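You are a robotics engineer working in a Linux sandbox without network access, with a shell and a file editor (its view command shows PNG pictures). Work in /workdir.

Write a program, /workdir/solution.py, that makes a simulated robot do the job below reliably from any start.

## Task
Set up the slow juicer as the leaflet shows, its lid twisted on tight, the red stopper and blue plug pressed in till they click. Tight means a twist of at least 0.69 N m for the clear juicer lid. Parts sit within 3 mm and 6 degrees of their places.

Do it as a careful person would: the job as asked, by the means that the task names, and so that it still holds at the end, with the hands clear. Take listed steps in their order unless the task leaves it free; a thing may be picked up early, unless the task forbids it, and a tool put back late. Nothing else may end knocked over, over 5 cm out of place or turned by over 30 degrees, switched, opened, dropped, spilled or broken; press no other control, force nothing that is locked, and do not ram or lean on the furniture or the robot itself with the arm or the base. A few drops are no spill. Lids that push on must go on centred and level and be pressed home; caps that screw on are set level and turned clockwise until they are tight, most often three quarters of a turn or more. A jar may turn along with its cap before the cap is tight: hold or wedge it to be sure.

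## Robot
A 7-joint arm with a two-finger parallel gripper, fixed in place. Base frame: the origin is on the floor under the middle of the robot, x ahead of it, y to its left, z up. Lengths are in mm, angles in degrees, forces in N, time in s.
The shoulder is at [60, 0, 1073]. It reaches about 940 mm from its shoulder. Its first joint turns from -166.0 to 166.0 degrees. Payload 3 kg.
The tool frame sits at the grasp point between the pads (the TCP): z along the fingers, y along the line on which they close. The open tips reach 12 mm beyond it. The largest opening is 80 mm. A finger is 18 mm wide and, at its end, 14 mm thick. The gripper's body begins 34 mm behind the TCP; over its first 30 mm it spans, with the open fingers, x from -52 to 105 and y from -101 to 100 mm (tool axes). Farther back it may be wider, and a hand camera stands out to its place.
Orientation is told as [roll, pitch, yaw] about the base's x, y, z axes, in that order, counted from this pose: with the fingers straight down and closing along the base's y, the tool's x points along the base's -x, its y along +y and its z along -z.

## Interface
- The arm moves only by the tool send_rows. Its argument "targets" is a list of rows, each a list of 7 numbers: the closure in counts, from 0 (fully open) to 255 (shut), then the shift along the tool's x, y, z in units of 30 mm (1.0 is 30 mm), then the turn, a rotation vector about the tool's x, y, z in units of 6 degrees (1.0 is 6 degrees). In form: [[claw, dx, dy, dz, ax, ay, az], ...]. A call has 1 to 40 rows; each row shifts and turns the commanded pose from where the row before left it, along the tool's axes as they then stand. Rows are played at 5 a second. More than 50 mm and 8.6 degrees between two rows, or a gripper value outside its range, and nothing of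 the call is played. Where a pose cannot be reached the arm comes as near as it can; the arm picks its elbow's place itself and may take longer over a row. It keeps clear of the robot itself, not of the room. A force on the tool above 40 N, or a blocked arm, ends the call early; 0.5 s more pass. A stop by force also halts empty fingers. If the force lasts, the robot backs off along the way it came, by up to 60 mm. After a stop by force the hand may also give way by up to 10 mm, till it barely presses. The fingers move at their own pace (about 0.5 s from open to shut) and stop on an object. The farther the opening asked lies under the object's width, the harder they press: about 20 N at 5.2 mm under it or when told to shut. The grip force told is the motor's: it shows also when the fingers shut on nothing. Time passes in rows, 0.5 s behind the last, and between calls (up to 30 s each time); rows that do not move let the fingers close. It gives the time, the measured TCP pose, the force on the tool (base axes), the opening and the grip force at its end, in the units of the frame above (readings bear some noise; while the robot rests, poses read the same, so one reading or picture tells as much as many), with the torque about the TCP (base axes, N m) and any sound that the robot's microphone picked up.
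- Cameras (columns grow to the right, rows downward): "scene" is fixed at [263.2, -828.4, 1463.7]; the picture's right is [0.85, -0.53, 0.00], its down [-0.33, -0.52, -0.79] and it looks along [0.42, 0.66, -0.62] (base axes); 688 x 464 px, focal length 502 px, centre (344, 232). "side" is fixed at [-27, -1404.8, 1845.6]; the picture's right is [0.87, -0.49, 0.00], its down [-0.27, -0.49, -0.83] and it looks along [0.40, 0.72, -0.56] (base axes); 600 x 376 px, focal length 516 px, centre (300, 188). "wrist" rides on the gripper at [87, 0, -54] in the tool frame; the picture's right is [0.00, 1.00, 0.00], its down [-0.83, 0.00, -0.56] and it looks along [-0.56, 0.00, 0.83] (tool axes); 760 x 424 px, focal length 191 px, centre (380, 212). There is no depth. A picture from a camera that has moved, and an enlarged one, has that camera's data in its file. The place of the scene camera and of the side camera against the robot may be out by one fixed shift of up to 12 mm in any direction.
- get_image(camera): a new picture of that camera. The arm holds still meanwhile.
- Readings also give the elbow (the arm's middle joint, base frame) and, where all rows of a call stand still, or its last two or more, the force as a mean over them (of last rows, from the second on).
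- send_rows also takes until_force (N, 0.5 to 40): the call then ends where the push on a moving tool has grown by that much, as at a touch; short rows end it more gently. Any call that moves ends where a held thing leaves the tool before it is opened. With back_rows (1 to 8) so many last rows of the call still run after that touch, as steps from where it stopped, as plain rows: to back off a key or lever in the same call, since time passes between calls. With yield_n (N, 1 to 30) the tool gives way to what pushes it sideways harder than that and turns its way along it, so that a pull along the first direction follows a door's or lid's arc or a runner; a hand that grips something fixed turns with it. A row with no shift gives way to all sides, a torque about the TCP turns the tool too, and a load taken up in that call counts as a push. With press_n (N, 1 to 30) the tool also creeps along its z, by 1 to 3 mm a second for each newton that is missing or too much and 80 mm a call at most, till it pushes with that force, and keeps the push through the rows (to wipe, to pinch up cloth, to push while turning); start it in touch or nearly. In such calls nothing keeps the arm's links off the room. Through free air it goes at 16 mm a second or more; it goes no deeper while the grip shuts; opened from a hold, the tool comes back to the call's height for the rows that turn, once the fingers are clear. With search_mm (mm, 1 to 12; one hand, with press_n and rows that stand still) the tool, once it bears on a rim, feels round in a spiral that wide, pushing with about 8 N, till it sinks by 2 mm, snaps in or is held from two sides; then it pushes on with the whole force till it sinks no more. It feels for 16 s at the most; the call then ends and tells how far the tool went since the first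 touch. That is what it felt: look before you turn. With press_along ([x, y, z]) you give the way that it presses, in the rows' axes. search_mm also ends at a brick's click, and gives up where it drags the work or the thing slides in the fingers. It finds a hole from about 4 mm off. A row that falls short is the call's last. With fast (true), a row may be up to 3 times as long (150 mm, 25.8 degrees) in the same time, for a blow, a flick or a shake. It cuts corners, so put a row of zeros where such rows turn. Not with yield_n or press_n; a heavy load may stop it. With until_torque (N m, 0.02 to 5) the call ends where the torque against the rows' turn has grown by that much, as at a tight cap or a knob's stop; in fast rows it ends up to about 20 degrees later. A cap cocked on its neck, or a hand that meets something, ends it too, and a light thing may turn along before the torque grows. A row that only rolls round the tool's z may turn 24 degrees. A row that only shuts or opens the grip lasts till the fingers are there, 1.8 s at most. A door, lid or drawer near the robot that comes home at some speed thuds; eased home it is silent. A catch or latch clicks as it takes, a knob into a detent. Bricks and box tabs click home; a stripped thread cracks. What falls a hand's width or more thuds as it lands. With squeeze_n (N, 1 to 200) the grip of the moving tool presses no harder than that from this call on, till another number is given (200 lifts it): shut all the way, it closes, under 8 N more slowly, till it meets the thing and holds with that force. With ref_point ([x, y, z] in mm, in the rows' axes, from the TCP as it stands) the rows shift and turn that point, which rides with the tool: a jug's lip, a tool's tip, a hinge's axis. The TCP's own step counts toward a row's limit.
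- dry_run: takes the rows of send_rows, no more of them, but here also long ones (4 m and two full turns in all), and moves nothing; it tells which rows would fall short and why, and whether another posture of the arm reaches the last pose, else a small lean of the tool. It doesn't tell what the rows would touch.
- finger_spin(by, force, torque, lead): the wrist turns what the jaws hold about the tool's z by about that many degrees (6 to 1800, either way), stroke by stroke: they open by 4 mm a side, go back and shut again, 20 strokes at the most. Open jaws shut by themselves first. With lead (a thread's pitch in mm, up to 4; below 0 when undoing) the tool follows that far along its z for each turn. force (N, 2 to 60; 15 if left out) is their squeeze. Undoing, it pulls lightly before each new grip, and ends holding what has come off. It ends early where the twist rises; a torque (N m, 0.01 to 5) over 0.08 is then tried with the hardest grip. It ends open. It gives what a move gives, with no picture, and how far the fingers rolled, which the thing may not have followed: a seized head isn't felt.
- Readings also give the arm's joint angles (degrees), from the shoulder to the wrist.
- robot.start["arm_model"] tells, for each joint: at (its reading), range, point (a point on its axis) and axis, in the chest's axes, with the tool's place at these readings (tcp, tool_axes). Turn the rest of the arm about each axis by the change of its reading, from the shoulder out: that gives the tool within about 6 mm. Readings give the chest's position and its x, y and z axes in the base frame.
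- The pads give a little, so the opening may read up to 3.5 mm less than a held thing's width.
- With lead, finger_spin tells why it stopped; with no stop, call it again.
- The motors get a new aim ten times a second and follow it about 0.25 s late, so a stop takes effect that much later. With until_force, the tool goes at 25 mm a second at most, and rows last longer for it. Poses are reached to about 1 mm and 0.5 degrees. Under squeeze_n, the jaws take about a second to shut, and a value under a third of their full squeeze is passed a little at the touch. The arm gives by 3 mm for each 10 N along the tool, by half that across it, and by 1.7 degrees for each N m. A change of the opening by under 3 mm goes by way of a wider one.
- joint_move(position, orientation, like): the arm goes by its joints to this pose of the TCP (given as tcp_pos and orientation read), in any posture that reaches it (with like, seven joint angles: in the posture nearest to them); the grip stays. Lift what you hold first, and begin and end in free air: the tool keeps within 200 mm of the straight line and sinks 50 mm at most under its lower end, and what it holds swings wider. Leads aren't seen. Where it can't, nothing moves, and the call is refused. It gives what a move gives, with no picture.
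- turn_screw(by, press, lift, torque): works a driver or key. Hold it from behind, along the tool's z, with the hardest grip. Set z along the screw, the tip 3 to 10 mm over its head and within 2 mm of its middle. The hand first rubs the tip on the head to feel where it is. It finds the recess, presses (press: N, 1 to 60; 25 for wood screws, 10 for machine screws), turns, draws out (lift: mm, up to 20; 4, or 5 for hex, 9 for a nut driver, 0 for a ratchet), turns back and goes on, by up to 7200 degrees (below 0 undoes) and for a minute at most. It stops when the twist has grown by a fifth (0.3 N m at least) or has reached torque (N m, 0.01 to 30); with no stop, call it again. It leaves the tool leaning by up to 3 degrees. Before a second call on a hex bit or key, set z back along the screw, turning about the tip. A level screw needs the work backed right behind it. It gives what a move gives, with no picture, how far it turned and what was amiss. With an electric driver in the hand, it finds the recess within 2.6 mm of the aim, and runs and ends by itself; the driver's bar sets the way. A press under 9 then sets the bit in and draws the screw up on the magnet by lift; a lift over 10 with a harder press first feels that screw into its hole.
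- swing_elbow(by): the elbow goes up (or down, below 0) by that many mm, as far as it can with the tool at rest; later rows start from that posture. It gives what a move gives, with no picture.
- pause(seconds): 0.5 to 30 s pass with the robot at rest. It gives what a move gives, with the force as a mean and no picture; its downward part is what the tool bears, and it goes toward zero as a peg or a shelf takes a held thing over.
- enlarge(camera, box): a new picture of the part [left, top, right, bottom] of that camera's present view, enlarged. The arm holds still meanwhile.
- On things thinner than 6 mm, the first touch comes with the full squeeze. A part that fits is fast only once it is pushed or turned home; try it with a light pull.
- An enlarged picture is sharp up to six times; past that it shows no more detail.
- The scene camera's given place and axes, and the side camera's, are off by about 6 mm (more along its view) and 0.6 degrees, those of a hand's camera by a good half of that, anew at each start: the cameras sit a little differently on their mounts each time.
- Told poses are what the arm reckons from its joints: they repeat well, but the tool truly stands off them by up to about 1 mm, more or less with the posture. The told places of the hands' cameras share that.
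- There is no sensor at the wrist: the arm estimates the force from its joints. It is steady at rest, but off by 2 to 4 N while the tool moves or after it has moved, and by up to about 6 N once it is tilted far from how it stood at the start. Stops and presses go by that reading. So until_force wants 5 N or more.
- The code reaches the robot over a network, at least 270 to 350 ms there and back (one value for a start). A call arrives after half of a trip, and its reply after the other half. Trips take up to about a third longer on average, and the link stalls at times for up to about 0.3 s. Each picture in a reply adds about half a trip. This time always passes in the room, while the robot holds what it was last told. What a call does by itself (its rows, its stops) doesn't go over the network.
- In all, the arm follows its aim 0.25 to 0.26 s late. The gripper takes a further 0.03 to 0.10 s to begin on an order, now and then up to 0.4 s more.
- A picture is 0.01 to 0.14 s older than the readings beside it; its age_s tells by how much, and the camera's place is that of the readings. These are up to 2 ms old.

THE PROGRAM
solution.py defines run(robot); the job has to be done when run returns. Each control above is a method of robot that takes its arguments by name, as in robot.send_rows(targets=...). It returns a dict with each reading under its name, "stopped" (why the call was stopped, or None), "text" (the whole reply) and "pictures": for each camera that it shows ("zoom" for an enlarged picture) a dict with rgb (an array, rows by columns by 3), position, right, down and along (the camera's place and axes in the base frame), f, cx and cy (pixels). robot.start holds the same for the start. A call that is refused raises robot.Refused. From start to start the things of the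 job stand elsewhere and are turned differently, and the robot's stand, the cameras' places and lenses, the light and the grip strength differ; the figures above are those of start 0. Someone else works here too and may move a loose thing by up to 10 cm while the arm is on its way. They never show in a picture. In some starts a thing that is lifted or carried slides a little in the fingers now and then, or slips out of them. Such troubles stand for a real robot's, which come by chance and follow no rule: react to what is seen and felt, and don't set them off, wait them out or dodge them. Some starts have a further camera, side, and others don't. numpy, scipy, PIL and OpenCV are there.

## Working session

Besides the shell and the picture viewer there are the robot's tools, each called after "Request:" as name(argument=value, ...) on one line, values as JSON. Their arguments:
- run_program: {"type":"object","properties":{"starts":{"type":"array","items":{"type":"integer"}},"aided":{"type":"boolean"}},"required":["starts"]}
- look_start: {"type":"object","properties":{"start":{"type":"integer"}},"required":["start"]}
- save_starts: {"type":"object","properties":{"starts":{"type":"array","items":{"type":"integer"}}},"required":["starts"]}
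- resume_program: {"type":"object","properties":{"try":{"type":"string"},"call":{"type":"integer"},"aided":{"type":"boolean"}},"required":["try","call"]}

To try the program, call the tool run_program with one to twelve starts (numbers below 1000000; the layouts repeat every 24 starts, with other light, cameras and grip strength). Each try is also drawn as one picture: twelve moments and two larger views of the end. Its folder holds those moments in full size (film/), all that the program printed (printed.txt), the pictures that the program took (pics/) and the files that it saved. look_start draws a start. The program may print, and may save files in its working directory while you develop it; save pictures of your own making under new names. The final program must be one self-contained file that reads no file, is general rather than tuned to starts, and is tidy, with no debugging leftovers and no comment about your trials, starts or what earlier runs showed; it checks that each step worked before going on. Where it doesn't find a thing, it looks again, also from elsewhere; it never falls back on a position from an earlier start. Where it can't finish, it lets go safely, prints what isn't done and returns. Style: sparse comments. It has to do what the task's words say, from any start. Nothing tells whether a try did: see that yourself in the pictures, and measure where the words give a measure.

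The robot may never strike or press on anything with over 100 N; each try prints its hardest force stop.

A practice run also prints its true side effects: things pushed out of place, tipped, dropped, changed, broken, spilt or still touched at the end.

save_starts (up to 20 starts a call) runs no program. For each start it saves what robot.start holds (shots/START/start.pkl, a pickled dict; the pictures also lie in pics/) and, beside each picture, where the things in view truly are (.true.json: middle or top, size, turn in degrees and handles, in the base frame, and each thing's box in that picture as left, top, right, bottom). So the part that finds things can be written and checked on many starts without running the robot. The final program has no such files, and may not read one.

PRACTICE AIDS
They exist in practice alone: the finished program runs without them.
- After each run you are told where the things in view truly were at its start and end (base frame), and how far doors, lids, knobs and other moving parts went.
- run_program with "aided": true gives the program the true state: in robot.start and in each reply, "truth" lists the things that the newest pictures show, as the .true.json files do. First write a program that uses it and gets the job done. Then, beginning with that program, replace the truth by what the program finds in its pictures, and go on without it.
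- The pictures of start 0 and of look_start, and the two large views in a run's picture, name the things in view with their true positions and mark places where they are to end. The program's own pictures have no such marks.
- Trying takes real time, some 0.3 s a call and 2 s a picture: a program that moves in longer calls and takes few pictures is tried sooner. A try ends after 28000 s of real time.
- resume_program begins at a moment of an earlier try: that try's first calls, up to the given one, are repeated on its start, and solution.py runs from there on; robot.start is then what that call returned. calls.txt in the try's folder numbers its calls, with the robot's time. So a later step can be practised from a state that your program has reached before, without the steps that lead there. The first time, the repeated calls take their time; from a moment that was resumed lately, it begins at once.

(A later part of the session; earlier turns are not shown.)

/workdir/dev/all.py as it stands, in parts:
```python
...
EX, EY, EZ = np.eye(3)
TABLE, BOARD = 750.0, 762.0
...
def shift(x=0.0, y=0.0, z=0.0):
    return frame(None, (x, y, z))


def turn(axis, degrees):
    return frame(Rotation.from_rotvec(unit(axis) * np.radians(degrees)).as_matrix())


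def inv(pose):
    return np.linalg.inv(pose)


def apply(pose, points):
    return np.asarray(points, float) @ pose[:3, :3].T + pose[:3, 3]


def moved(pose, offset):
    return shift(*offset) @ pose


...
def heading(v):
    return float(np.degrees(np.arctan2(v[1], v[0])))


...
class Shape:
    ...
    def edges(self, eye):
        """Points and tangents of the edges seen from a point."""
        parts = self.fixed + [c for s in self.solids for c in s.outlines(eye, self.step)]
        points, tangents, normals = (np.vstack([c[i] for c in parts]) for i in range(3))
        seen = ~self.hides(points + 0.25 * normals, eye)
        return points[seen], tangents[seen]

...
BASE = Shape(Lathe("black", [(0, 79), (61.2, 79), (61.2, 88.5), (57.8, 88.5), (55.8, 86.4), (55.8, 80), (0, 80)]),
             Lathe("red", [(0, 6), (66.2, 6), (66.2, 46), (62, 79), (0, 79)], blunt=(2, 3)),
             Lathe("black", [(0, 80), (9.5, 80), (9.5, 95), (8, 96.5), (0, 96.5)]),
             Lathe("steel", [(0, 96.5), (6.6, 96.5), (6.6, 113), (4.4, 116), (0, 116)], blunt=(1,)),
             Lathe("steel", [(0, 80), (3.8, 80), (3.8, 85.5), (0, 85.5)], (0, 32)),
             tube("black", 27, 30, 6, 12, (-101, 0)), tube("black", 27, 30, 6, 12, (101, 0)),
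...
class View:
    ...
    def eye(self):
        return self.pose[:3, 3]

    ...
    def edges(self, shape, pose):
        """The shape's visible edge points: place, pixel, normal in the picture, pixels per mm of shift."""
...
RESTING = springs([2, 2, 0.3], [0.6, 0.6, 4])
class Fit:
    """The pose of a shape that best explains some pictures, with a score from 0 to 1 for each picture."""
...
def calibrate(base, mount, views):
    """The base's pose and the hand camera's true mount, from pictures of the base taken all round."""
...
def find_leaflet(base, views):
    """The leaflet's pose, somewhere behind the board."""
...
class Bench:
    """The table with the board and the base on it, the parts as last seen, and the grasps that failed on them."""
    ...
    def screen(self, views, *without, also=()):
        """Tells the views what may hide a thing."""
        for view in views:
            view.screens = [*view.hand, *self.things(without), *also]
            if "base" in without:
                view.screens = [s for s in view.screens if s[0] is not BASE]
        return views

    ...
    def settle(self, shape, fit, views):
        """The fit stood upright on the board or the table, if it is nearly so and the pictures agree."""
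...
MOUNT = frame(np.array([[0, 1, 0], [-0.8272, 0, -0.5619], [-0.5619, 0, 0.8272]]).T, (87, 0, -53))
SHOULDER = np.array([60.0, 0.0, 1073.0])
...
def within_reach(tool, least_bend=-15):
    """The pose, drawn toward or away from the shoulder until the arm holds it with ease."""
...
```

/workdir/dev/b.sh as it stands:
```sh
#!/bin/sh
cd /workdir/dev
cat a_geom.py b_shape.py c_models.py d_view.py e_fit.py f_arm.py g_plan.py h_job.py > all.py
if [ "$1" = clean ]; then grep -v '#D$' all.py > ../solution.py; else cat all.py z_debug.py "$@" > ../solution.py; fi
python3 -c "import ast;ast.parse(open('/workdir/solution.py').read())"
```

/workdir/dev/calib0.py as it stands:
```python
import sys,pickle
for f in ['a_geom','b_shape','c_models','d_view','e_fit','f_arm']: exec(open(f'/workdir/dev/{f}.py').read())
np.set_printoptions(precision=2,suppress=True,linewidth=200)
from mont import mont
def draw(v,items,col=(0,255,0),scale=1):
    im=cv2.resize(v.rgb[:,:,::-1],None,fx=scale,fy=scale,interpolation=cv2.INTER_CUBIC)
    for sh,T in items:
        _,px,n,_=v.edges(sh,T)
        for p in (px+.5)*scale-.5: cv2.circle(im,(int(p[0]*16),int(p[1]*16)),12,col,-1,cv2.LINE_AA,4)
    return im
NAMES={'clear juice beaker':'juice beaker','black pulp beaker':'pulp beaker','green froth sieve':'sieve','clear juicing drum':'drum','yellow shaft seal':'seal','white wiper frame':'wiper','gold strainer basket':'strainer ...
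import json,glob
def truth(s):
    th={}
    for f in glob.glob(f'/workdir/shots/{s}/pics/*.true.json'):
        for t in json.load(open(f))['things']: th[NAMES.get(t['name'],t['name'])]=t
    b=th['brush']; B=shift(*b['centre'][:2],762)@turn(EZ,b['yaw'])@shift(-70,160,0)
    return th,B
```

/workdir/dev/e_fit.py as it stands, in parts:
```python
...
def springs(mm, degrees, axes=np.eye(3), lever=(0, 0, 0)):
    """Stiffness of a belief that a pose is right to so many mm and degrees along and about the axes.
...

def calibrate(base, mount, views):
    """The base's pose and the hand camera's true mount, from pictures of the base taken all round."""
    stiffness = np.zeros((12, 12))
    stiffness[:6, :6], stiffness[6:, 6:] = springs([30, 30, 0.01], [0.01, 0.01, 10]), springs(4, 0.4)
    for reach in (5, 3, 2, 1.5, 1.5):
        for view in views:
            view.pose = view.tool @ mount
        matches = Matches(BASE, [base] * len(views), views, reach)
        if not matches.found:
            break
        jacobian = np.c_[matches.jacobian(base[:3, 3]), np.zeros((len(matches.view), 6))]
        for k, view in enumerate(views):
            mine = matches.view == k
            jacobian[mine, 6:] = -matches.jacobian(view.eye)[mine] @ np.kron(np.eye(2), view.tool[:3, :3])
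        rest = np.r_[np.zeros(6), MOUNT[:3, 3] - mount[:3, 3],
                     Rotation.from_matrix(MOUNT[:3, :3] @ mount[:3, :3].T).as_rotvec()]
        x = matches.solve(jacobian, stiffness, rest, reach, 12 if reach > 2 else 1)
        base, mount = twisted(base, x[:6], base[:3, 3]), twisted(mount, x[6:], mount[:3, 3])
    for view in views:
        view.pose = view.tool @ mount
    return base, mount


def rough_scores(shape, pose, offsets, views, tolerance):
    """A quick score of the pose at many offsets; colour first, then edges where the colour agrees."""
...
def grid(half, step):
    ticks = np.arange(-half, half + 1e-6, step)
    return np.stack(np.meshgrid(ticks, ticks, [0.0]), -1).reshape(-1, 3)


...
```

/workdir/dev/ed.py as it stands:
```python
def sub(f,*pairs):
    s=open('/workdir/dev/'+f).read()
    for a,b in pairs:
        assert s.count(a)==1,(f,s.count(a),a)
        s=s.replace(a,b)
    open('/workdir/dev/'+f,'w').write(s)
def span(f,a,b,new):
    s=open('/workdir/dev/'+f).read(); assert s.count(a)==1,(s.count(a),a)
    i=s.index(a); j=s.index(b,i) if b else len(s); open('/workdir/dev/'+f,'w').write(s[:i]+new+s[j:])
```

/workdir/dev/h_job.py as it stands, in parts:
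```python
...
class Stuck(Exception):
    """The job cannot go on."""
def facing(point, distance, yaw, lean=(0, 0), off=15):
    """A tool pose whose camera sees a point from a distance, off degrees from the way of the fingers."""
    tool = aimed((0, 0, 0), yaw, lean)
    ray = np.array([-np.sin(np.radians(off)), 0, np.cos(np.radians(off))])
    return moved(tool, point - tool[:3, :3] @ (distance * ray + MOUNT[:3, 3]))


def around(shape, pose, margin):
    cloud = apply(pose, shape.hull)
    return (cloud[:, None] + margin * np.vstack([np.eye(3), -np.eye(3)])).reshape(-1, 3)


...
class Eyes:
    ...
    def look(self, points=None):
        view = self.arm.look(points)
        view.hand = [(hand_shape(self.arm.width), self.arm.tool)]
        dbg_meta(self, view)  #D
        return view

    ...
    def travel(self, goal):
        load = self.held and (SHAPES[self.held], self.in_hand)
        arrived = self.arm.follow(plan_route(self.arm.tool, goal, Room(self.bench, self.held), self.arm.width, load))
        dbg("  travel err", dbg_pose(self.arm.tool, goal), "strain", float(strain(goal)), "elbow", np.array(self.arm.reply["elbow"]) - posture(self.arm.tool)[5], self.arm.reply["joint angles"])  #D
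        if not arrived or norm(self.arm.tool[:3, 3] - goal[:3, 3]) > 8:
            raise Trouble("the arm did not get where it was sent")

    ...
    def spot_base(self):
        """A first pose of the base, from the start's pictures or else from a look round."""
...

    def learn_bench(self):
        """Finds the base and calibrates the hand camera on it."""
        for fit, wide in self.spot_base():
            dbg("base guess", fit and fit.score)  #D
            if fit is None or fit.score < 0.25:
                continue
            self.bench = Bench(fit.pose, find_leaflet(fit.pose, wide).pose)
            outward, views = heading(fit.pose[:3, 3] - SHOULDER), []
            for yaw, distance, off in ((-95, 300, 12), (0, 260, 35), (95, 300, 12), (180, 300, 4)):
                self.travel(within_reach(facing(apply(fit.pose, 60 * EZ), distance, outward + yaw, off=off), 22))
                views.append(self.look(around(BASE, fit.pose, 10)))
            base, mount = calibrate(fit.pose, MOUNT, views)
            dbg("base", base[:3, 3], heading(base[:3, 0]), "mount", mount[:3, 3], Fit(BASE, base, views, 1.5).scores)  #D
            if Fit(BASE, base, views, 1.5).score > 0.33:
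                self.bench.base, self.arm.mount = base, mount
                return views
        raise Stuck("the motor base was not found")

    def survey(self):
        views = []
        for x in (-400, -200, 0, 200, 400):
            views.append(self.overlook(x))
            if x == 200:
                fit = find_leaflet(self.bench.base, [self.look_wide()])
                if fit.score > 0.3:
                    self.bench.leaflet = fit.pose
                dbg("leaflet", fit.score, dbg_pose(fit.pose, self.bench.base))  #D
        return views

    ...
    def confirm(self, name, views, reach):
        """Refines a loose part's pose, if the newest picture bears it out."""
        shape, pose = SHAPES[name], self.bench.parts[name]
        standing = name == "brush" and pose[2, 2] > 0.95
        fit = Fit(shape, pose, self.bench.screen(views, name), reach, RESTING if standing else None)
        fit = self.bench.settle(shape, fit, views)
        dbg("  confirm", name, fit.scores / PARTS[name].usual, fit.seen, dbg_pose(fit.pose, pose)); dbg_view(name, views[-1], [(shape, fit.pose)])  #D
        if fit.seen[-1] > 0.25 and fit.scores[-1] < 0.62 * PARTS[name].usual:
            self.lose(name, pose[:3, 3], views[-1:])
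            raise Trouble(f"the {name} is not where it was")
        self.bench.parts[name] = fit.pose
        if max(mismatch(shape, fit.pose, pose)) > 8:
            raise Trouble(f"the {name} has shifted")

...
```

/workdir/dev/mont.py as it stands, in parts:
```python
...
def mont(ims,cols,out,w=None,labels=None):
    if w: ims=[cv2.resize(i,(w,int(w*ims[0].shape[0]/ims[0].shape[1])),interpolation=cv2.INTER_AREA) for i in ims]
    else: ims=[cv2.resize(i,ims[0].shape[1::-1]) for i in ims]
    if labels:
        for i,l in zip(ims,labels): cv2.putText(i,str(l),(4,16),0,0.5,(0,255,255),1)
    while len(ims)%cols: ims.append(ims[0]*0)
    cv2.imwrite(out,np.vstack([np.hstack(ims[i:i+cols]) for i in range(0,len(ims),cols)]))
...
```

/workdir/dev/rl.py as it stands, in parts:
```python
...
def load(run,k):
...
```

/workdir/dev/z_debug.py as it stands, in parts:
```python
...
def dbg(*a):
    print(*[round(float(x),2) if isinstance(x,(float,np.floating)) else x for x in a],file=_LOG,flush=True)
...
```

```bash
cd /workdir && cat dev/a_geom.py dev/b_shape.py dev/d_view.py
```

```text
"""Sets up the slow juicer: finds each part with the hand camera, fits it, and checks its seat."""
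import contextlib
import functools

import cv2
import numpy as np
from scipy.spatial import ConvexHull
from scipy.spatial.transform import Rotation

EX, EY, EZ = np.eye(3)
TABLE, BOARD = 750.0, 762.0


# ---------------------------------------------------------------- geometry

def norm(v):
    return np.linalg.norm(v, axis=-1)


def unit(v):
    v = np.asarray(v, float)
    return v / np.maximum(norm(v), 1e-9)[..., None]


def frame(rot=None, pos=(0, 0, 0)):
    pose = np.eye(4)
    if rot is not None:
        pose[:3, :3] = rot
    pose[:3, 3] = pos
    return pose


def shift(x=0.0, y=0.0, z=0.0):
    return frame(None, (x, y, z))


def turn(axis, degrees):
    return frame(Rotation.from_rotvec(unit(axis) * np.radians(degrees)).as_matrix())


def inv(pose):
    return np.linalg.inv(pose)


def apply(pose, points):
    return np.asarray(points, float) @ pose[:3, :3].T + pose[:3, 3]


def moved(pose, offset):
    return shift(*offset) @ pose


def twisted(pose, twist, pivot):
    """The pose after a shift twist[:3] and a turn twist[3:] (radians) about a point."""
    rot = Rotation.from_rotvec(twist[3:]).as_matrix()
    return frame(rot, pivot + twist[:3] - rot @ pivot) @ pose


def swing(a, b):
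    """The shortest turn that takes direction a to direction b."""
    axis = np.cross(a, b)
    return turn(axis if norm(axis) > 1e-9 else EX, angle(a, b))


def angle(a, b):
    return float(np.degrees(np.arccos(np.clip(unit(a) @ unit(b), -1, 1))))


def turn_between(a, b):
    return float(np.degrees(Rotation.from_matrix(a[:3, :3].T @ b[:3, :3]).magnitude()))


def heading(v):
    return float(np.degrees(np.arctan2(v[1], v[0])))


def wrap(degrees, period=360):
    return (degrees + period / 2) % period - period / 2


def ring(radius, count, z=0.0):
    a = (np.arange(count) + 0.5) * 2 * np.pi / count
    return np.c_[radius * np.cos(a), radius * np.sin(a), np.full(count, z)]


# ---------------------------------------------------------------- solids

# hue, saturation, and brightness relative to the bright part of the picture
COLOURS = {
    "red": ((-20, 13), (0.42, 2), (-1, 9)),
    "orange": ((14, 35), (0.64, 2), (0.3, 9)),
    "brown": ((8, 34), (0.27, 0.8), (-1, 0.8)),
    "gold": ((28, 54), (0.55, 2), (-1, 1.1)),
    "yellow": ((36, 62), (0.5, 2), (0.3, 9)),
    "green": ((68, 130), (0.35, 2), (-1, 9)),
    "blue": ((195, 235), (0.38, 2), (-1, 9)),
    "black": (None, (-1, 0.42), (-1, 0.58)),
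    "grey": (None, (-1, 0.2), (0.25, 9)),
    "white": (None, (-1, 0.22), (0.5, 9)),
    "clear": (None, (-1, 0.23), (0.46, 9)),
    "smoke": (None, (-1, 0.4), (0.22, 9)),
}


class Lathe:
    """A body of revolution; the outline (r, z) is closed and runs outward along the bottom first.

    Blunt corners show no edge, and a body without a colour only takes up room.
    """

    def __init__(self, colour, outline, at=(0, 0), blunt=()):
        self.colour, self.at = colour, np.array([*at, 0.0])
        self.solid = colour not in ("clear", "smoke")
        self.a = np.array(outline, float)
        self.b = np.roll(self.a, -1, 0)
        self.along = unit(self.b - self.a)
        self.length = norm(self.b - self.a)
        self.out = np.c_[self.along[:, 1], -self.along[:, 0]]
        self.faces = np.flatnonzero(self.a[:, 0] + self.b[:, 0] > 0)
        self.corners = [i for i in range(len(self.a)) if self.a[i, 0] > 0 and i not in blunt]

    def creases(self, step):
        """Points, tangents and outward normals of the circular edges."""
        for i in self.corners:
            r, z = self.a[i]
            radial = ring(1, int(np.clip(2 * np.pi * r / step, 10, 90)))
            nr, nz = unit(self.out[i] + self.out[i - 1])
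            yield self.at + r * radial + z * EZ, np.cross(EZ, radial), nr * radial + nz * EZ

    def outlines(self, eye, step):
        eye = eye - self.at
        for i in self.faces:
            (nr, nz), (r, z) = self.out[i], self.a[i]
            count = int(self.length[i] / step + 0.4)
            cos = (nr * r - nz * (eye[2] - z)) / (nr * norm(eye[:2]) + 1e-9)
            if nr < 0.1 or abs(cos) > 0.98 or not count or not self.colour:
                continue
            rz = self.a[i] + np.outer((np.arange(count) + 0.5) / count, self.b[i] - self.a[i])
            for side in (-1, 1):
                phi = np.arctan2(eye[1], eye[0]) + side * np.arccos(cos)
                basis = np.array([[np.cos(phi), np.sin(phi), 0], EZ])
                both = np.tile([self.along[i] @ basis, self.out[i] @ basis], (count, 1, 1))
                yield self.at + rz @ basis, both[:, 0], both[:, 1]

    def skin(self, step):
        for i in self.faces:
            count = max(1, int(self.length[i] / step + 0.5))
            for s in (np.arange(count) + 0.5) / count:
                r, z = self.a[i] + s * (self.b[i] - self.a[i])
                radial = ring(1, max(3, int(2 * np.pi * r / step)))
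                yield self.at + r * radial + z * EZ, self.out[i, 0] * radial + self.out[i, 1] * EZ

    def hides(self, points, eye):
        p, d, f = points - self.at, eye - points, self.faces
        nr, nz = self.out[f].T
        k = (self.out[f] * self.a[f]).sum(1) - p[:, 2:] * nz
        m = d[:, 2:] * nz
        qa = nr ** 2 * (d[:, :2] ** 2).sum(1)[:, None] - m ** 2
        qb = nr ** 2 * (p[:, :2] * d[:, :2]).sum(1)[:, None] + k * m
        qc = nr ** 2 * (p[:, :2] ** 2).sum(1)[:, None] - k ** 2
        root = np.sqrt(np.maximum(qb ** 2 - qa * qc, 0))
        hit = np.zeros(len(p), bool)
        for sign in (-1, 1):
            t = (sign * root - qb) / np.where(np.abs(qa) < 1e-9, 1e-9, qa)
            dr = np.hypot(p[:, :1] + t * d[:, :1], p[:, 1:2] + t * d[:, 1:2]) - self.a[f, 0]
            dz = p[:, 2:] + t * d[:, 2:] - self.a[f, 1]
            s = dr * self.along[f, 0] + dz * self.along[f, 1]
            on = (np.abs(dr * nr + dz * nz) < 0.02) & (s >= 0) & (s <= self.length[f])
            hit |= (on & (t > 0) & (t < 1)).any(1)
        return hit

    def distance(self, points):
        p = points - self.at
        r, z = np.hypot(p[:, :1], p[:, 1:2]), p[:, 2:]
        f = self.faces
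        dr, dz = r - self.a[f, 0], z - self.a[f, 1]
        s = np.clip(dr * self.along[f, 0] + dz * self.along[f, 1], 0, self.length[f])
        gap = np.hypot(dr - s * self.along[f, 0], dz - s * self.along[f, 1]).min(1)
        spans = (z > self.a[f, 1]) != (z > self.b[f, 1])
        outside_of = (dr * self.along[f, 1] - dz * self.along[f, 0]) * self.along[f, 1] < 0
        return np.where((spans & outside_of).sum(1) % 2, -gap, gap)


class Block:
    """A box; only a box with sharp edges lends them to a fit."""

    def __init__(self, colour, low, high, pose=None, sharp=False):
        self.colour, self.sharp, self.solid = colour, sharp, True
        self.half = np.abs(np.subtract(high, low)) / 2
        self.pose = (np.eye(4) if pose is None else pose) @ shift(*np.add(low, high) / 2)
        self.back = inv(self.pose)

    def creases(self, step):
        for axis in range(3 if self.sharp else 0):
            count = int(2 * self.half[axis] / step)
            for signs in ((1, 1), (1, -1), (-1, 1), (-1, -1)):
                out = np.tile(np.insert(signs, axis, 0), (count, 1))
                p = out * self.half
                p[:, axis] = ((np.arange(count) + 0.5) / max(count, 1) * 2 - 1) * self.half[axis]
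                rot = self.pose[:3, :3]
                yield apply(self.pose, p), np.tile(rot[:, axis], (count, 1)), unit(out) @ rot.T

    def outlines(self, eye, step):
        return ()

    def skin(self, step):
        counts = np.maximum(1, 2 * self.half / step + 0.5).astype(int)
        for axis in range(3):
            for side in (-1, 1):
                ticks = [(np.arange(n) + 0.5) / n * 2 - 1 for n in counts]
                ticks[axis] = [side]
                p = np.stack(np.meshgrid(*ticks), -1).reshape(-1, 3) * self.half
                yield apply(self.pose, p), np.tile(side * self.pose[:3, axis], (len(p), 1))

    def hides(self, points, eye):
        p = apply(self.back, points)
        d = apply(self.back, eye) - p + 1e-9
        t0, t1 = (-self.half - p) / d, (self.half - p) / d
        return np.maximum(np.minimum(t0, t1).max(1), 0) < np.minimum(np.maximum(t0, t1).min(1), 1)

    def distance(self, points):
        q = np.abs(apply(self.back, points)) - self.half
        return norm(np.maximum(q, 0)) + np.minimum(q.max(1), 0)


class Wire:
    """A thin edge along a path, such as a rib or the outline of a plate."""
    solid, colour = False, None

    def __init__(self, path):
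        self.path = np.array(path, float)

    def creases(self, step):
        run = np.r_[0, np.cumsum(norm(np.diff(self.path, axis=0)))]
        s = np.arange(step / 2, run[-1], step)
        p, q = (np.stack([np.interp(s + ds, run, c) for c in self.path.T], 1) for ds in (0, 0.1))
        yield p, unit(q - p), np.tile(EZ, (len(p), 1))

    def outlines(self, eye, step):
        return ()

    def skin(self, step):
        return ()

    def distance(self, points):
        return np.full(len(points), np.inf)


class Shape:
    """A rigid thing made of solids, with its origin at the middle of its foot.

    The solids are round about the axis; marks are not, and repeat after period degrees.
    """

    def __init__(self, *solids, marks=(), period=0, lying=90, step=None):
        self.solids, self.period, self.lying = solids + tuple(marks), period, lying
        cloud = np.vstack([p for s in self.solids for p, *_ in (*s.skin(6), *s.creases(6))])
        self.height, self.radius = cloud[:, 2].max(), norm(cloud[:, :2]).max()
        self.middle = self.height / 2 * EZ
        self.size = norm(cloud - self.middle).max()
        self.step = step or min(self.size / 9, 5)
        self.fixed = [c for s in self.solids for c in s.creases(self.step)]
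        patches = [(p, n, s.colour) for s in self.solids for p, n in s.skin(1.4 * self.step)]
        self.cloud = np.vstack([c[0] for c in patches + self.fixed])
        self.hull = self.cloud[ConvexHull(self.cloud).vertices]
        patches = [p for p in patches if p[2] in COLOURS]
        if patches:
            order = np.random.default_rng(0).permutation(sum(len(p[0]) for p in patches))[:500]
            self.skin, self.normals = (np.vstack([p[i] for p in patches])[order] for i in (0, 1))
            self.colours = np.concatenate([[c] * len(p) for p, _, c in patches])[order]
            self.main_colour = max(sorted(set(self.colours)), key=list(self.colours).count)
        self.core = Shape(*solids, lying=lying) if marks else self
        self.marks = Marks(self, *marks) if marks else None

    def hides(self, points, eye):
        hidden = np.zeros(len(points), bool)
        for solid in self.solids:
            if solid.solid:
                hidden |= solid.hides(points, eye)
        return hidden

    def edges(self, eye):
        """Points and tangents of the edges seen from a point."""
        parts = self.fixed + [c for s in self.solids for c in s.outlines(eye, self.step)]
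        points, tangents, normals = (np.vstack([c[i] for c in parts]) for i in range(3))
        seen = ~self.hides(points + 0.25 * normals, eye)
        return points[seen], tangents[seen]

    def patches(self, eye, most):
        """Points of the surface seen from a point, and their colours."""
        index = np.flatnonzero((unit(eye - self.skin) * self.normals).sum(1) > 0.3)[:2 * most]
        index = index[~self.hides(self.skin[index] + 0.25 * self.normals[index], eye)][:most]
        return self.skin[index], self.colours[index]

    def distance(self, points):
        return np.min([s.distance(points) for s in self.solids], axis=0)


class Marks(Shape):
    """Only the marks of a shape, hidden by the whole of it."""

    def __init__(self, whole, *marks):
        super().__init__(*marks, step=3)
        self.hides = whole.hides


# ---------------------------------------------------------------- pictures

def within(values, limits, softness):
    return np.clip(0.5 + np.minimum(values - limits[0], limits[1] - values) / softness, 0, 1)


class View:
    """One picture with its camera, prepared for edge and colour look-ups."""

    def __init__(self, picture, tool=None, mount=None):
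        self.rgb, self.f, self.tool = np.ascontiguousarray(picture["rgb"]), picture["f"], tool
        self.centre = np.array([picture["cx"], picture["cy"]]) - 0.5
        axes = np.array([picture["right"], picture["down"], picture["along"]], float).T
        self.pose = frame(axes, picture["position"]) if tool is None else tool @ mount
        self.error = 8.0 if tool is None else 0.5
        self.limit = np.array(self.rgb.shape[1::-1]) - 1
        self.hand, self.screens, self.maps, self.balance = [], [], {}, np.ones(3)
        tone = cv2.GaussianBlur(np.sqrt(self.rgb.astype(np.float32) + 12), (0, 0), 1.0)
        gx, gy = cv2.Scharr(tone, -1, 1, 0) / 32, cv2.Scharr(tone, -1, 0, 1) / 32
        tensor = np.dstack([(gx * gx).sum(2), (gx * gy).sum(2), (gy * gy).sum(2)])
        noise = np.quantile(tensor[::3, ::3, 0] + tensor[::3, ::3, 2], 0.3)
        self.tensor = tensor / np.float32(max(noise, 2e-4))

    @property
    def eye(self):
        return self.pose[:3, 3]

    def project(self, points):
        q = (points - self.eye) @ self.pose[:3, :3]
        depth = np.maximum(q[..., 2], 1e-3)
        return self.centre + self.f * q[..., :2] / depth[..., None], depth

    def inside(self, pixels, margin=2):
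        return ((pixels > margin) & (pixels < self.limit - margin)).all(-1)

    def cells(self, points):
        """Row and column of each point, and whether it is in the picture."""
        pixels = self.project(points)[0]
        at = np.clip(pixels + 0.5, 0, self.limit).astype(int)
        return at[..., 1], at[..., 0], self.inside(pixels)

    def unscreened(self, points):
        free = np.ones(len(points), bool)
        if len(points):
            rays = unit(points - self.eye)
            for shape, pose in self.screens:
                offset = apply(pose, shape.middle) - self.eye
                if norm(np.cross(rays, offset)).min() < shape.size:
                    back = inv(pose)
                    free &= ~shape.hides(apply(back, points), apply(back, self.eye))
        return free

    def colour(self, name):
        """How well each pixel agrees with a colour, from 0 to 1."""
        if "hsv" not in self.maps:
            smooth = cv2.GaussianBlur(self.rgb, (0, 0), 1.0) * self.balance.astype(np.float32)
            hsv = cv2.cvtColor(smooth + 3, cv2.COLOR_RGB2HSV)
            hsv[..., 0], hsv[..., 2] = wrap(hsv[..., 0] - 140) + 140, hsv[..., 2] / np.quantile(hsv[::4, ::4, 2], 0.8)
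            self.maps["hsv"] = hsv.astype(np.float16)
        if name not in self.maps:
            agree = 1.0
            for channel, (limits, softness) in enumerate(zip(COLOURS[name], (6, 0.08, 0.12))):
                if limits:
                    agree = agree * within(self.maps["hsv"][..., channel].astype(np.float32), limits, softness)
            self.maps[name] = agree.astype(np.float16)
        return self.maps[name]

    def edge_distance(self):
        """Pixels to the nearest edge, for each of eight edge directions."""
        if "edges" not in self.maps:
            xx, xy, yy = np.moveaxis(self.tensor, 2, 0)
            size, way = np.minimum(np.hypot(xx - yy, 2 * xy) ** 0.5 * 50, 2e4), np.arctan2(2 * xy, xx - yy) / 2
            edges = cv2.Canny((size * np.cos(way)).astype(np.int16), (size * np.sin(way)).astype(np.int16),
                              130, 220, L2gradient=True) > 0
            gaps = [cv2.distanceTransform(np.uint8(~edges | (np.abs(wrap(way - k * np.pi / 8, np.pi)) > 0.33)),
                                          cv2.DIST_L2, 3) for k in range(8)]
            self.maps["edges"] = np.minimum(gaps, 250).astype(np.float16)
        return self.maps["edges"]

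    def edges(self, shape, pose):
        """The shape's visible edge points: place, pixel, normal in the picture, pixels per mm of shift."""
        points, tangents = shape.edges(apply(inv(pose), self.eye))
        points, tangents = apply(pose, points), tangents @ pose[:3, :3].T
        pixels, depth = self.project(points)
        run = self.project(points + 0.1 * tangents)[0] - pixels
        keep = self.inside(pixels) & (norm(run) * depth / self.f > 0.02) & self.unscreened(points)
        points, pixels, depth, normals = points[keep], pixels[keep], depth[keep], unit(run[keep, ::-1] * [-1, 1])
        slope = np.c_[normals * self.f, -((pixels - self.centre) * normals).sum(1)] / depth[:, None]
        return points, pixels, normals, slope @ self.pose[:3, :3].T

    def crossings(self, pixels, normals, reach):
        """Strength (0 to 1) and exact offset of the picture's edges along each normal."""
        steps = np.arange(-reach - 1, reach + 2)
        at = (pixels[:, None] + steps[:, None] * normals[:, None]).astype(np.float32)
        xx, xy, yy = np.moveaxis(cv2.remap(self.tensor, at, None, cv2.INTER_LINEAR), 2, 0)
        nx, ny = normals[:, :1], normals[:, 1:]
        across = np.maximum(xx * nx * nx + 2 * xy * nx * ny + yy * ny * ny, 0)
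        size = np.sqrt(across)
        low, mid, high = size[:, :-2], size[:, 1:-1], size[:, 2:]
        power = np.maximum(across - 6 * (xx + yy - across), 0)[:, 1:-1]
        strength = np.where((mid > low) & (mid >= high), power / (power + 16), 0)
        return strength, steps[1:-1] + np.clip(0.5 * (low - high) / np.minimum(low + high - 2 * mid, -1e-6), -0.5, 0.5)

    def hues(self, shape, pose, offsets, most=70):
        """Colour agreement, and the share of the shape in view, for each offset of the pose."""
        points, colours = shape.patches(apply(inv(pose), self.eye), most)
        points = apply(pose, points)
        free = self.unscreened(points)
        rows, columns, inside = self.cells(points + offsets[:, None])
        inside = inside & free
        agree = np.zeros(inside.shape)
        for name in set(colours):
            mine = colours == name
            agree[:, mine] = self.colour(name)[rows[:, mine], columns[:, mine]]
        seen = inside.sum(1)
        return (agree * inside).sum(1) / np.maximum(seen, 1), seen / max(len(points), 1)

    def outlines(self, shape, pose, offsets, tolerance, most=80):
        """How nearly the shape's edges lie on picture edges of their direction, for each offset of the pose."""
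        points, _, normals, slope = self.edges(shape, pose)
        if len(points) < 6:
            return np.zeros(len(offsets))
        pick = np.linspace(0, len(points) - 1, min(most, len(points))).astype(int)
        way = np.round(np.arctan2(normals[pick, 1], normals[pick, 0]) * 8 / np.pi).astype(int)
        rows, columns, inside = self.cells(points[pick] + offsets[:, None])
        width = max(tolerance * np.median(norm(slope)), 1.5)
        near, cross = (np.exp(-0.5 * (self.edge_distance()[k % 8, rows, columns].astype(np.float32) / width) ** 2)
                       for k in (way, way + 4))
        return ((near - 0.4 * cross) * inside).sum(1) / (inside.sum(1) + 4)
```

```bash
cd /workdir && cat dev/rl.py && grep -hE "^base \[" runs/01[58]*/log.txt runs/020*/log.txt && ls runs/022_start8/pics | head -12 && cat dev/mont.py dev/m.py && nproc
```

```text
from calib0 import *
exec(open('g_plan.py').read())
def load(run,k):
    run=glob.glob(f'/workdir/runs/{run}*')[0]
    m=pickle.load(open(run+'/meta.pkl','rb'))[k]
    f=sorted(glob.glob(run+'/pics/*zoom*.png'))[k]
    rgb=cv2.imread(f)[:,:,::-1]
    v=View(dict(rgb=rgb,f=m['f'],cx=m['cx'],cy=m['cy'],right=EX,down=EY,along=EZ,position=EZ),m['tool'],m['mount'])
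    v.hand=[(hand_shape(m['width']),m['tool'])]
    return v,m
base [747.7 -69.7 762. ] -90.12 mount [ 85.7   0.1 -51.4] [0.7 0.6 0.7 0.7]
base [542.4 373.5 762. ] -44.74 mount [ 88.8   0.6 -53.4] [0.6 0.6 0.6 0.6]
base [260.7 585.2 762. ] -44.95 mount [ 88.9   2.7 -53.1] [0.6 0.6 0.6 0.7]
base [578.3 338.5 762. ] -45.04 mount [ 85.8   1.6 -52.6] [0.6 0.6 0.6 0.7]
base [542.3 373.4 762. ] -44.83 mount [ 88.8   0.8 -53.6] [0.6 0.6 0.5 0.6]
base [613.5 515.4 762. ] -44.64 mount [ 89.1  -3.1 -52.1] [0.6 0.6 0.6 0.7]
base [613.8 444.1 762. ] -44.97 mount [ 90.3  -1.8 -57.1] [0.7 0.7 0.7 0.7]
base [615.9 373.5 762. ] -44.82 mount [ 85.7  -1.  -51.1] [0.6 0.6 0.6 0.7]
base [613.4 303.6 762. ] -44.44 mount [ 89.1  -0.1 -59.9] [0.7 0.6 0.6 0.7]
000_scene.json
000_scene.png
000_side.json
000_side.png
000_wrist.json
000_wrist.png
003_zoom.json
003_zoom.png
005_zoom.json
005_zoom.png
008_zoom.json
008_zoom.png
import sys,pickle,cv2,numpy as np
def mont(ims,cols,out,w=None,labels=None):
    if w: ims=[cv2.resize(i,(w,int(w*ims[0].shape[0]/ims[0].shape[1])),interpolation=cv2.INTER_AREA) for i in ims]
    else: ims=[cv2.resize(i,ims[0].shape[1::-1]) for i in ims]
    if labels:
        for i,l in zip(ims,labels): cv2.putText(i,str(l),(4,16),0,0.5,(0,255,255),1)
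    while len(ims)%cols: ims.append(ims[0]*0)
    cv2.imwrite(out,np.vstack([np.hstack(ims[i:i+cols]) for i in range(0,len(ims),cols)]))
if __name__=='__main__':
    S=pickle.load(open(sys.argv[1],'rb')); idx=[int(x) for x in sys.argv[2].split(',')]
    mont([S[i]['rgb'][:,:,::-1].copy() for i in idx],int(sys.argv[3]),'/workdir/pics/a.png',int(sys.argv[4]) if len(sys.argv)>4 else None,[f"{i} {S[i]['tag']}" for i in idx])
import sys,glob,cv2
sys.path.insert(0,'/workdir/dev')
from mont import mont
run=glob.glob(f'/workdir/runs/{sys.argv[1]}*')[0]
fs=[]
for a in sys.argv[3:]:
    fs+=sorted(glob.glob(f'{run}/v{int(a):03d}*.jpg' if a.isdigit() else f'{run}/v*{a}*.jpg'))
c=int(sys.argv[2])
mont([cv2.imread(f) for f in fs],c,'/workdir/pics/a.png',min(760,1520//c),[f.split('/')[-1][:-4] for f in fs])
2
```

```bash
cd /workdir/dev && cat calib0.py && cat > t27.py <<'E'
from rl import *
from mont import mont
run=sys.argv[1]; k0=int(sys.argv[2]) if len(sys.argv)>2 else 0
vs=[load(run,k0+k) for k in range(4)]
m=vs[0][1]; base=m['base']; views=[v for v,_ in vs]
print('guess',base[:3,3],heading(base[:3,0]))
b,mt=calibrate(base,MOUNT,views)
print(b[:3,3],heading(b[:3,0]),mt[:3,3],Rotation.from_matrix(mt[:3,:3]@MOUNT[:3,:3].T).as_rotvec(degrees=True),Fit(BASE,b,views,1.5).scores)
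ims=[]
for v in views:
    im=v.rgb[:,:,::-1].copy()
    for p in v.edges(BASE,b)[1]: cv2.circle(im,(int(p[0]*16),int(p[1]*16)),12,(0,255,0),-1,cv2.LINE_AA,4)
    ims.append(im)
mont(ims,2,'/workdir/pics/a.png',760)
E
python3 t27.py 022_start8
```

```text
import sys,pickle
for f in ['a_geom','b_shape','c_models','d_view','e_fit','f_arm']: exec(open(f'/workdir/dev/{f}.py').read())
np.set_printoptions(precision=2,suppress=True,linewidth=200)
from mont import mont
def draw(v,items,col=(0,255,0),scale=1):
    im=cv2.resize(v.rgb[:,:,::-1],None,fx=scale,fy=scale,interpolation=cv2.INTER_CUBIC)
    for sh,T in items:
        _,px,n,_=v.edges(sh,T)
        for p in (px+.5)*scale-.5: cv2.circle(im,(int(p[0]*16),int(p[1]*16)),12,col,-1,cv2.LINE_AA,4)
    return im
NAMES={'clear juice beaker':'juice beaker','black pulp beaker':'pulp beaker','green froth sieve':'sieve','clear juicing drum':'drum','yellow shaft seal':'seal','white wiper frame':'wiper','gold strainer basket':'strainer','brown auger':'auger','red hopper':'hopper','black pusher':'pusher','orange cleaning brush':'brush','clear juicer lid':'lid','red spout stopper':'stopper','blue pulp plug':'plug'}
import json,glob
def truth(s):
    th={}
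    for f in glob.glob(f'/workdir/shots/{s}/pics/*.true.json'):
        for t in json.load(open(f))['things']: th[NAMES.get(t['name'],t['name'])]=t
    b=th['brush']; B=shift(*b['centre'][:2],762)@turn(EZ,b['yaw'])@shift(-70,160,0)
    return th,B
guess [613.83 367.16 762.  ] -44.41284417279994
[613.78 370.35 762.  ] -44.87140361966928 [ 87.74   1.54 -55.09] [-0.16 -0.17  0.1 ] [0.68 0.33 0.28 0.39]
```

View /workdir/pics/a.png

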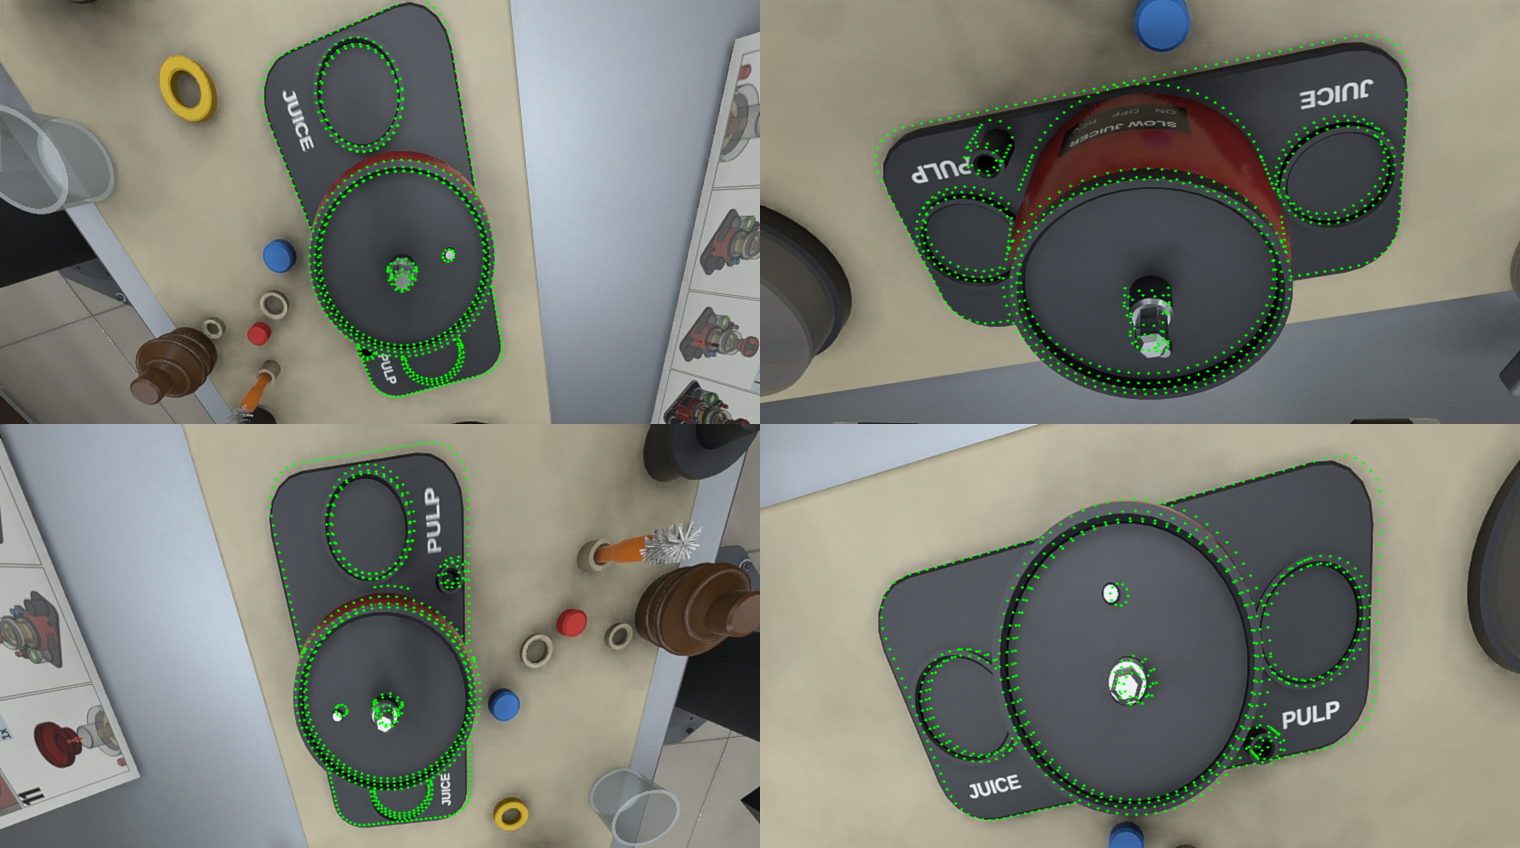

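```bash
cd /workdir/dev && cat ed.py && python3 - <<'E'
from ed import *
sub('e_fit.py',('''def calibrate(base, mount, views):
    """The base's pose and the hand camera's true mount, from pictures of the base taken all round."""
    stiffness = np.zeros((12, 12))
''','''def sight_base(guess, view):
    """The base's pose as one picture has it."""
    offsets, options = np.vstack([grid(20, 2) + z * EZ for z in (-6, -2, 2, 6)]), []
    for yaw in (-2, 0, 2):
        scores = rough_scores(BASE, guess @ turn(EZ, yaw), offsets, [view], 1.5)
        options += [(scores[k], moved(guess @ turn(EZ, yaw), offsets[k])) for k in np.argsort(-scores)[:3]]
    fits = [Fit(BASE, pose, [view], 4, springs(8, [0.5, 0.5, 3])) for _, pose in sorted(options, key=lambda o: -o[0])[:5]]
    return max(fits, key=lambda f: f.score)


def calibrate(guess, views):
    """The base's pose and the hand camera's true mount, from pictures of the base taken all round."""
    fits = [sight_base(guess, view) for view in views]
    rows = [fit.score ** 2 * np.c_[np.eye(3, 2), -view.tool[:3, :3], apply(fit.pose, 50 * EZ) - (BOARD + 50) * EZ]
            for fit, view in zip(fits, views)]
    rows = np.vstack(rows + [0.02 * np.eye(3, 6, 2)])
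    x = np.linalg.lstsq(rows[:, :5], rows[:, 5], rcond=None)[0]
    base = shift(*x[:2], BOARD) @ turn(EZ, heading(sum(fit.score * fit.pose[:3, 0] for fit in fits)))
    mount, stiffness = moved(MOUNT, x[2:]), np.zeros((12, 12))
'''),("    for reach in (5, 3, 2, 1.5, 1.5):\n        for view in views:\n            view.pose","    for reach in (3, 3, 2, 1.5, 1.5):\n        for view in views:\n            view.pose"))
sub('h_job.py',("calibrate(fit.pose, MOUNT, views)","calibrate(fit.pose, views)"))
E
cat > t28.py <<'E'
from rl import *
import time,re
for run in sorted(glob.glob('/workdir/runs/01[58]*')+glob.glob('/workdir/runs/02[02]*')):
    run=run.split('/')[-1]; s=int(run.split('start')[1])
    th,B=truth(s)
    n=len([l for l in open(f'/workdir/runs/{run}/log.txt') if l.startswith('base [')])
    for r in range(n):
        vs=[load(run,4*r+k) for k in range(4)]
        base=vs[0][1]['base']; views=[v for v,_ in vs]
        for v in views: v.pose=v.tool@MOUNT
        t=time.time()
        sc=[round(sight_base(base,v).score,2) for v in views] if 0 else ''
        b,mt=calibrate(base,views)
        print(run,'guess',(inv(B)@base)[:2,3],'err',(inv(B)@b)[:2,3],round(heading((inv(B)@b)[:3,0]),2),mt[:3,3],Rotation.from_matrix(mt[:3,:3]@MOUNT[:3,:3].T).as_rotvec(degrees=True),Fit(BASE,b,views,1.5).scores,sc,round(time.time()-t,1))
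E
python3 t28.py
```

```text
def sub(f,*pairs):
    s=open('/workdir/dev/'+f).read()
    for a,b in pairs:
        assert s.count(a)==1,(f,s.count(a),a)
        s=s.replace(a,b)
    open('/workdir/dev/'+f,'w').write(s)
def span(f,a,b,new):
    s=open('/workdir/dev/'+f).read(); assert s.count(a)==1,(s.count(a),a)
    i=s.index(a); j=s.index(b,i) if b else len(s); open('/workdir/dev/'+f,'w').write(s[:i]+new+s[j:])
015_start0 guess [ 0.32 -2.25] err [-0.31 -0.25] -0.1 [ 85.7    0.13 -51.37] [ 0.01 -0.12  0.43] [0.67 0.63 0.67 0.71]  1.6
015_start4 guess [1.44 0.58] err [-0.1  -0.27] 0.27 [ 88.78   0.58 -53.41] [-0.11  0.07  0.23] [0.55 0.59 0.56 0.64]  1.4
018_start1 guess [ 2.1  -3.32] err [ 0.33 -0.24] 0.15 [ 88.78   2.78 -53.16] [ 0.18 -0.33  0.18] [0.61 0.62 0.61 0.68]  1.6
018_start2 guess [-0.66  0.37] err [-0.86  0.32] -0.04 [ 85.76   1.58 -52.6 ] [-0.    0.02  0.01] [0.61 0.63 0.64 0.69]  1.4
018_start4 guess [1.42 0.62] err [-0.08 -0.4 ] 0.16 [ 88.81   0.78 -53.55] [-0.16  0.05  0.32] [0.58 0.6  0.55 0.64]  1.4
020_start3 guess [-0.3  -1.22] err [-0.65  0.4 ] 0.36 [ 89.1   -3.1  -52.11] [-0.36 -0.06  0.1 ] [0.63 0.63 0.63 0.71]  1.5
020_start5 guess [ 0.88 -1.44] err [-0.23  0.41] 0.03 [ 90.31  -1.8  -57.1 ] [-0.2  -0.    0.05] [0.66 0.66 0.69 0.74]  1.5
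020_start6 guess [2.2  1.45] err [1.68 1.47] 0.18 [ 85.67  -0.99 -51.14] [-0.2   0.19 -0.08] [0.6  0.6  0.58 0.68]  1.4
020_start7 guess [-3.9  -1.46] err [-0.87  0.51] 0.56 [ 89.07  -0.06 -59.89] [-0.17 -0.32  0.09] [0.67 0.64 0.64 0.7 ]  1.5
022_start10 guess [-6.23 -4.06] err [0.14 0.56] -0.1 [ 80.52   1.85 -50.58] [ 0.18 -0.14  0.15] [0.67 0.65 0.66 0.74]  1.5
022_start10 guess [ 7.26 -8.  ] err [-0.29  0.56] 0.08 [ 80.74   1.71 -50.07] [ 0.22 -0.16 -0.06] [0.65 0.64 0.66 0.72]  1.4
022_start10 guess [-5.71 -2.43] err [-0.08  0.48] 0.45 [ 80.59   1.23 -50.07] [ 0.2  -0.16 -0.37] [0.66 0.65 0.65 0.72]  1.4
022_start11 guess [-7.18 -1.18] err [-0.1   0.35] -0.1 [ 88.76  -4.28 -51.44] [ 0.21 -0.2   0.11] [0.64 0.66 0.58 0.72]  1.4
022_start11 guess [30.6  -1.94] err [ 1.88 -0.25] 0.36 [ 84.45  -3.75 -53.32] [ 0.34  0.25 -0.06] [0.61 0.37 0.44 0.4 ]  1.5
022_start11 guess [-5.28 -2.33] err [0.16 0.34] 0.06 [ 89.27  -4.6  -51.23] [ 0.17 -0.31  0.  ] [0.65 0.66 0.65 0.73]  1.4
022_start11 guess [ 0.08 -5.08] err [0.45 0.07] -0.02 [ 89.45  -4.23 -51.7 ] [ 0.19 -0.36  0.13] [0.65 0.67 0.66 0.73]  1.3
022_start5 guess [ 0.88 -1.38] err [-0.33  0.63] 0.04 [ 90.34  -1.58 -56.44] [-0.13  0.03 -0.01] [0.67 0.65 0.66 0.73]  1.4
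022_start6 guess [1.93 1.74] err [1.59 1.15] -0.17 [ 85.46  -0.23 -51.67] [-0.24  0.25  0.37] [0.61 0.61 0.6  0.67]  1.4
022_start8 guess [ 4.72 -4.45] err [ 0.62 -0.26] -0.06 [ 90.19   1.7  -54.96] [-0.38 -0.2   0.29] [0.67 0.65 0.65 0.73]  1.4
022_start9 guess [ 4.26 -2.55] err [0.75 0.02] -0.24 [ 89.61   2.43 -60.27] [-0.17  0.13 -0.01] [0.7  0.65 0.69 0.72]  1.4
```

```bash
cd /workdir/dev && python3 - <<'E'
from ed import *
span('h_job.py','    def learn_bench(self):','    def survey(self):','''    def learn_bench(self):
        """Finds the base and calibrates the hand camera on it."""
        needed = 0.52
        for fit, wide in self.spot_base():
            dbg("base guess", fit and fit.score)  #D
            if fit is None or fit.score < 0.25:
                continue
            base = fit.pose
            self.bench = Bench(base, find_leaflet(base, wide).pose)
            outward, views = heading(base[:3, 3] - SHOULDER), []
            for yaw, distance, off in ((-95, 300, 12), (0, 260, 35), (95, 300, 12), (180, 300, 4)):
                self.travel(within_reach(facing(apply(base, 60 * EZ), distance, outward + yaw, off=off), 22))
                views.append(self.look(around(BASE, base, 10)))
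            for _ in range(2):
                base, mount = calibrate(base, views)
                dbg("base", base[:3, 3], heading(base[:3, 0]), "mount", mount[:3, 3], Fit(BASE, base, views, 1.5).scores)  #D
                if Fit(BASE, base, views, 1.5).score > needed:
                    self.bench.base, self.arm.mount = base, mount
                    return views
            needed -= 0.05
        raise Stuck("the motor base was not found")

''')
sub('d_view.py',("        self.hand, self.screens, self.maps, self.balance = [], [], {}, np.ones(3)","        self.hand, self.screens, self.maps = [], [], {}"),
 ("            smooth = cv2.GaussianBlur(self.rgb, (0, 0), 1.0) * self.balance.astype(np.float32)","            smooth = cv2.GaussianBlur(self.rgb, (0, 0), 1.0).astype(np.float32)"))
E
python3 m.py 022_start10 3 stopper; ls ../runs/022_start10/*stopper*
```

```text
../runs/022_start10/v033_stopper.jpg
../runs/022_start10/v035_stopper.jpg
../runs/022_start10/v036_stopper.jpg
../runs/022_start10/v037_stopper.jpg
```

View /workdir/pics/a.png

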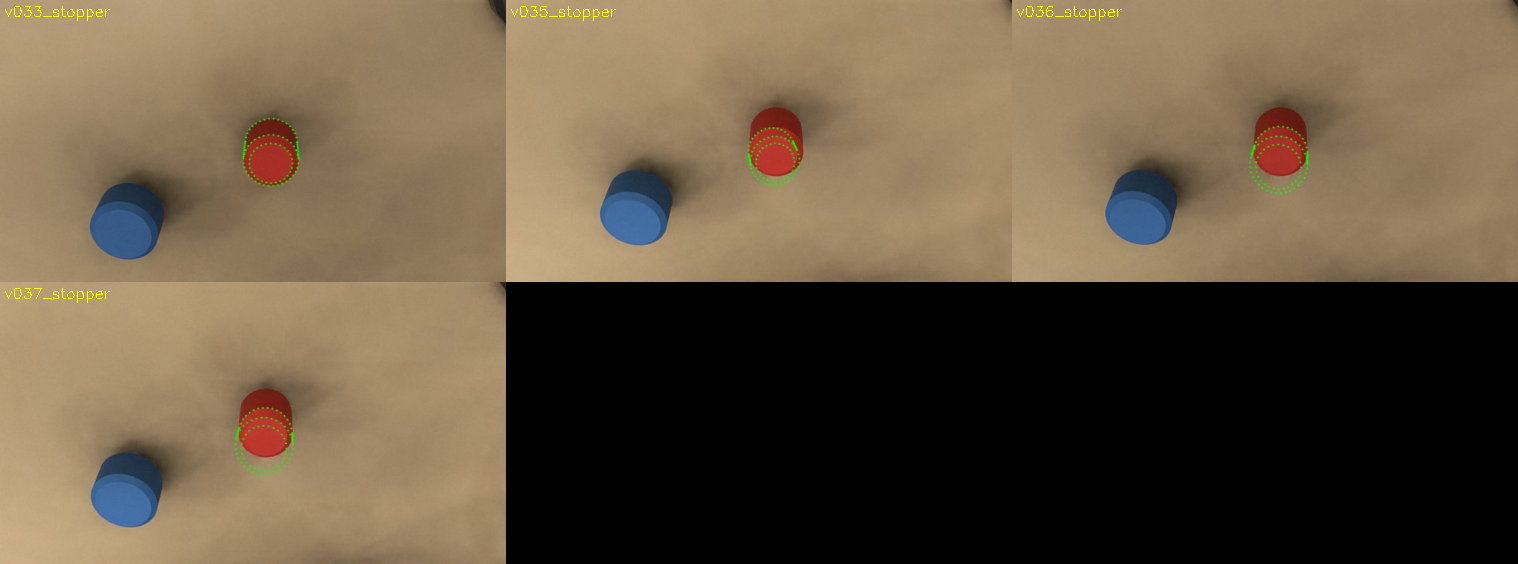

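```bash
cd /workdir/dev && python3 - <<'E'
from ed import *
sub('h_job.py',('''        fit = Fit(shape, pose, self.bench.screen(views, name), reach, RESTING if standing else None)
        fit = self.bench.settle(shape, fit, views)
''','''        offsets = grid(10, 2)
        scores = rough_scores(shape, pose, offsets, self.bench.screen(views, name)[-1:], 1.5)
        fits = [self.bench.settle(shape, Fit(shape, start, views, reach, RESTING if standing else None), views)
                for start in (pose, moved(pose, offsets[scores.argmax()]))]
        fit = fits[fits[1].score > 1.15 * fits[0].score]
'''))
E
./b.sh
```

```text
(no output)
```

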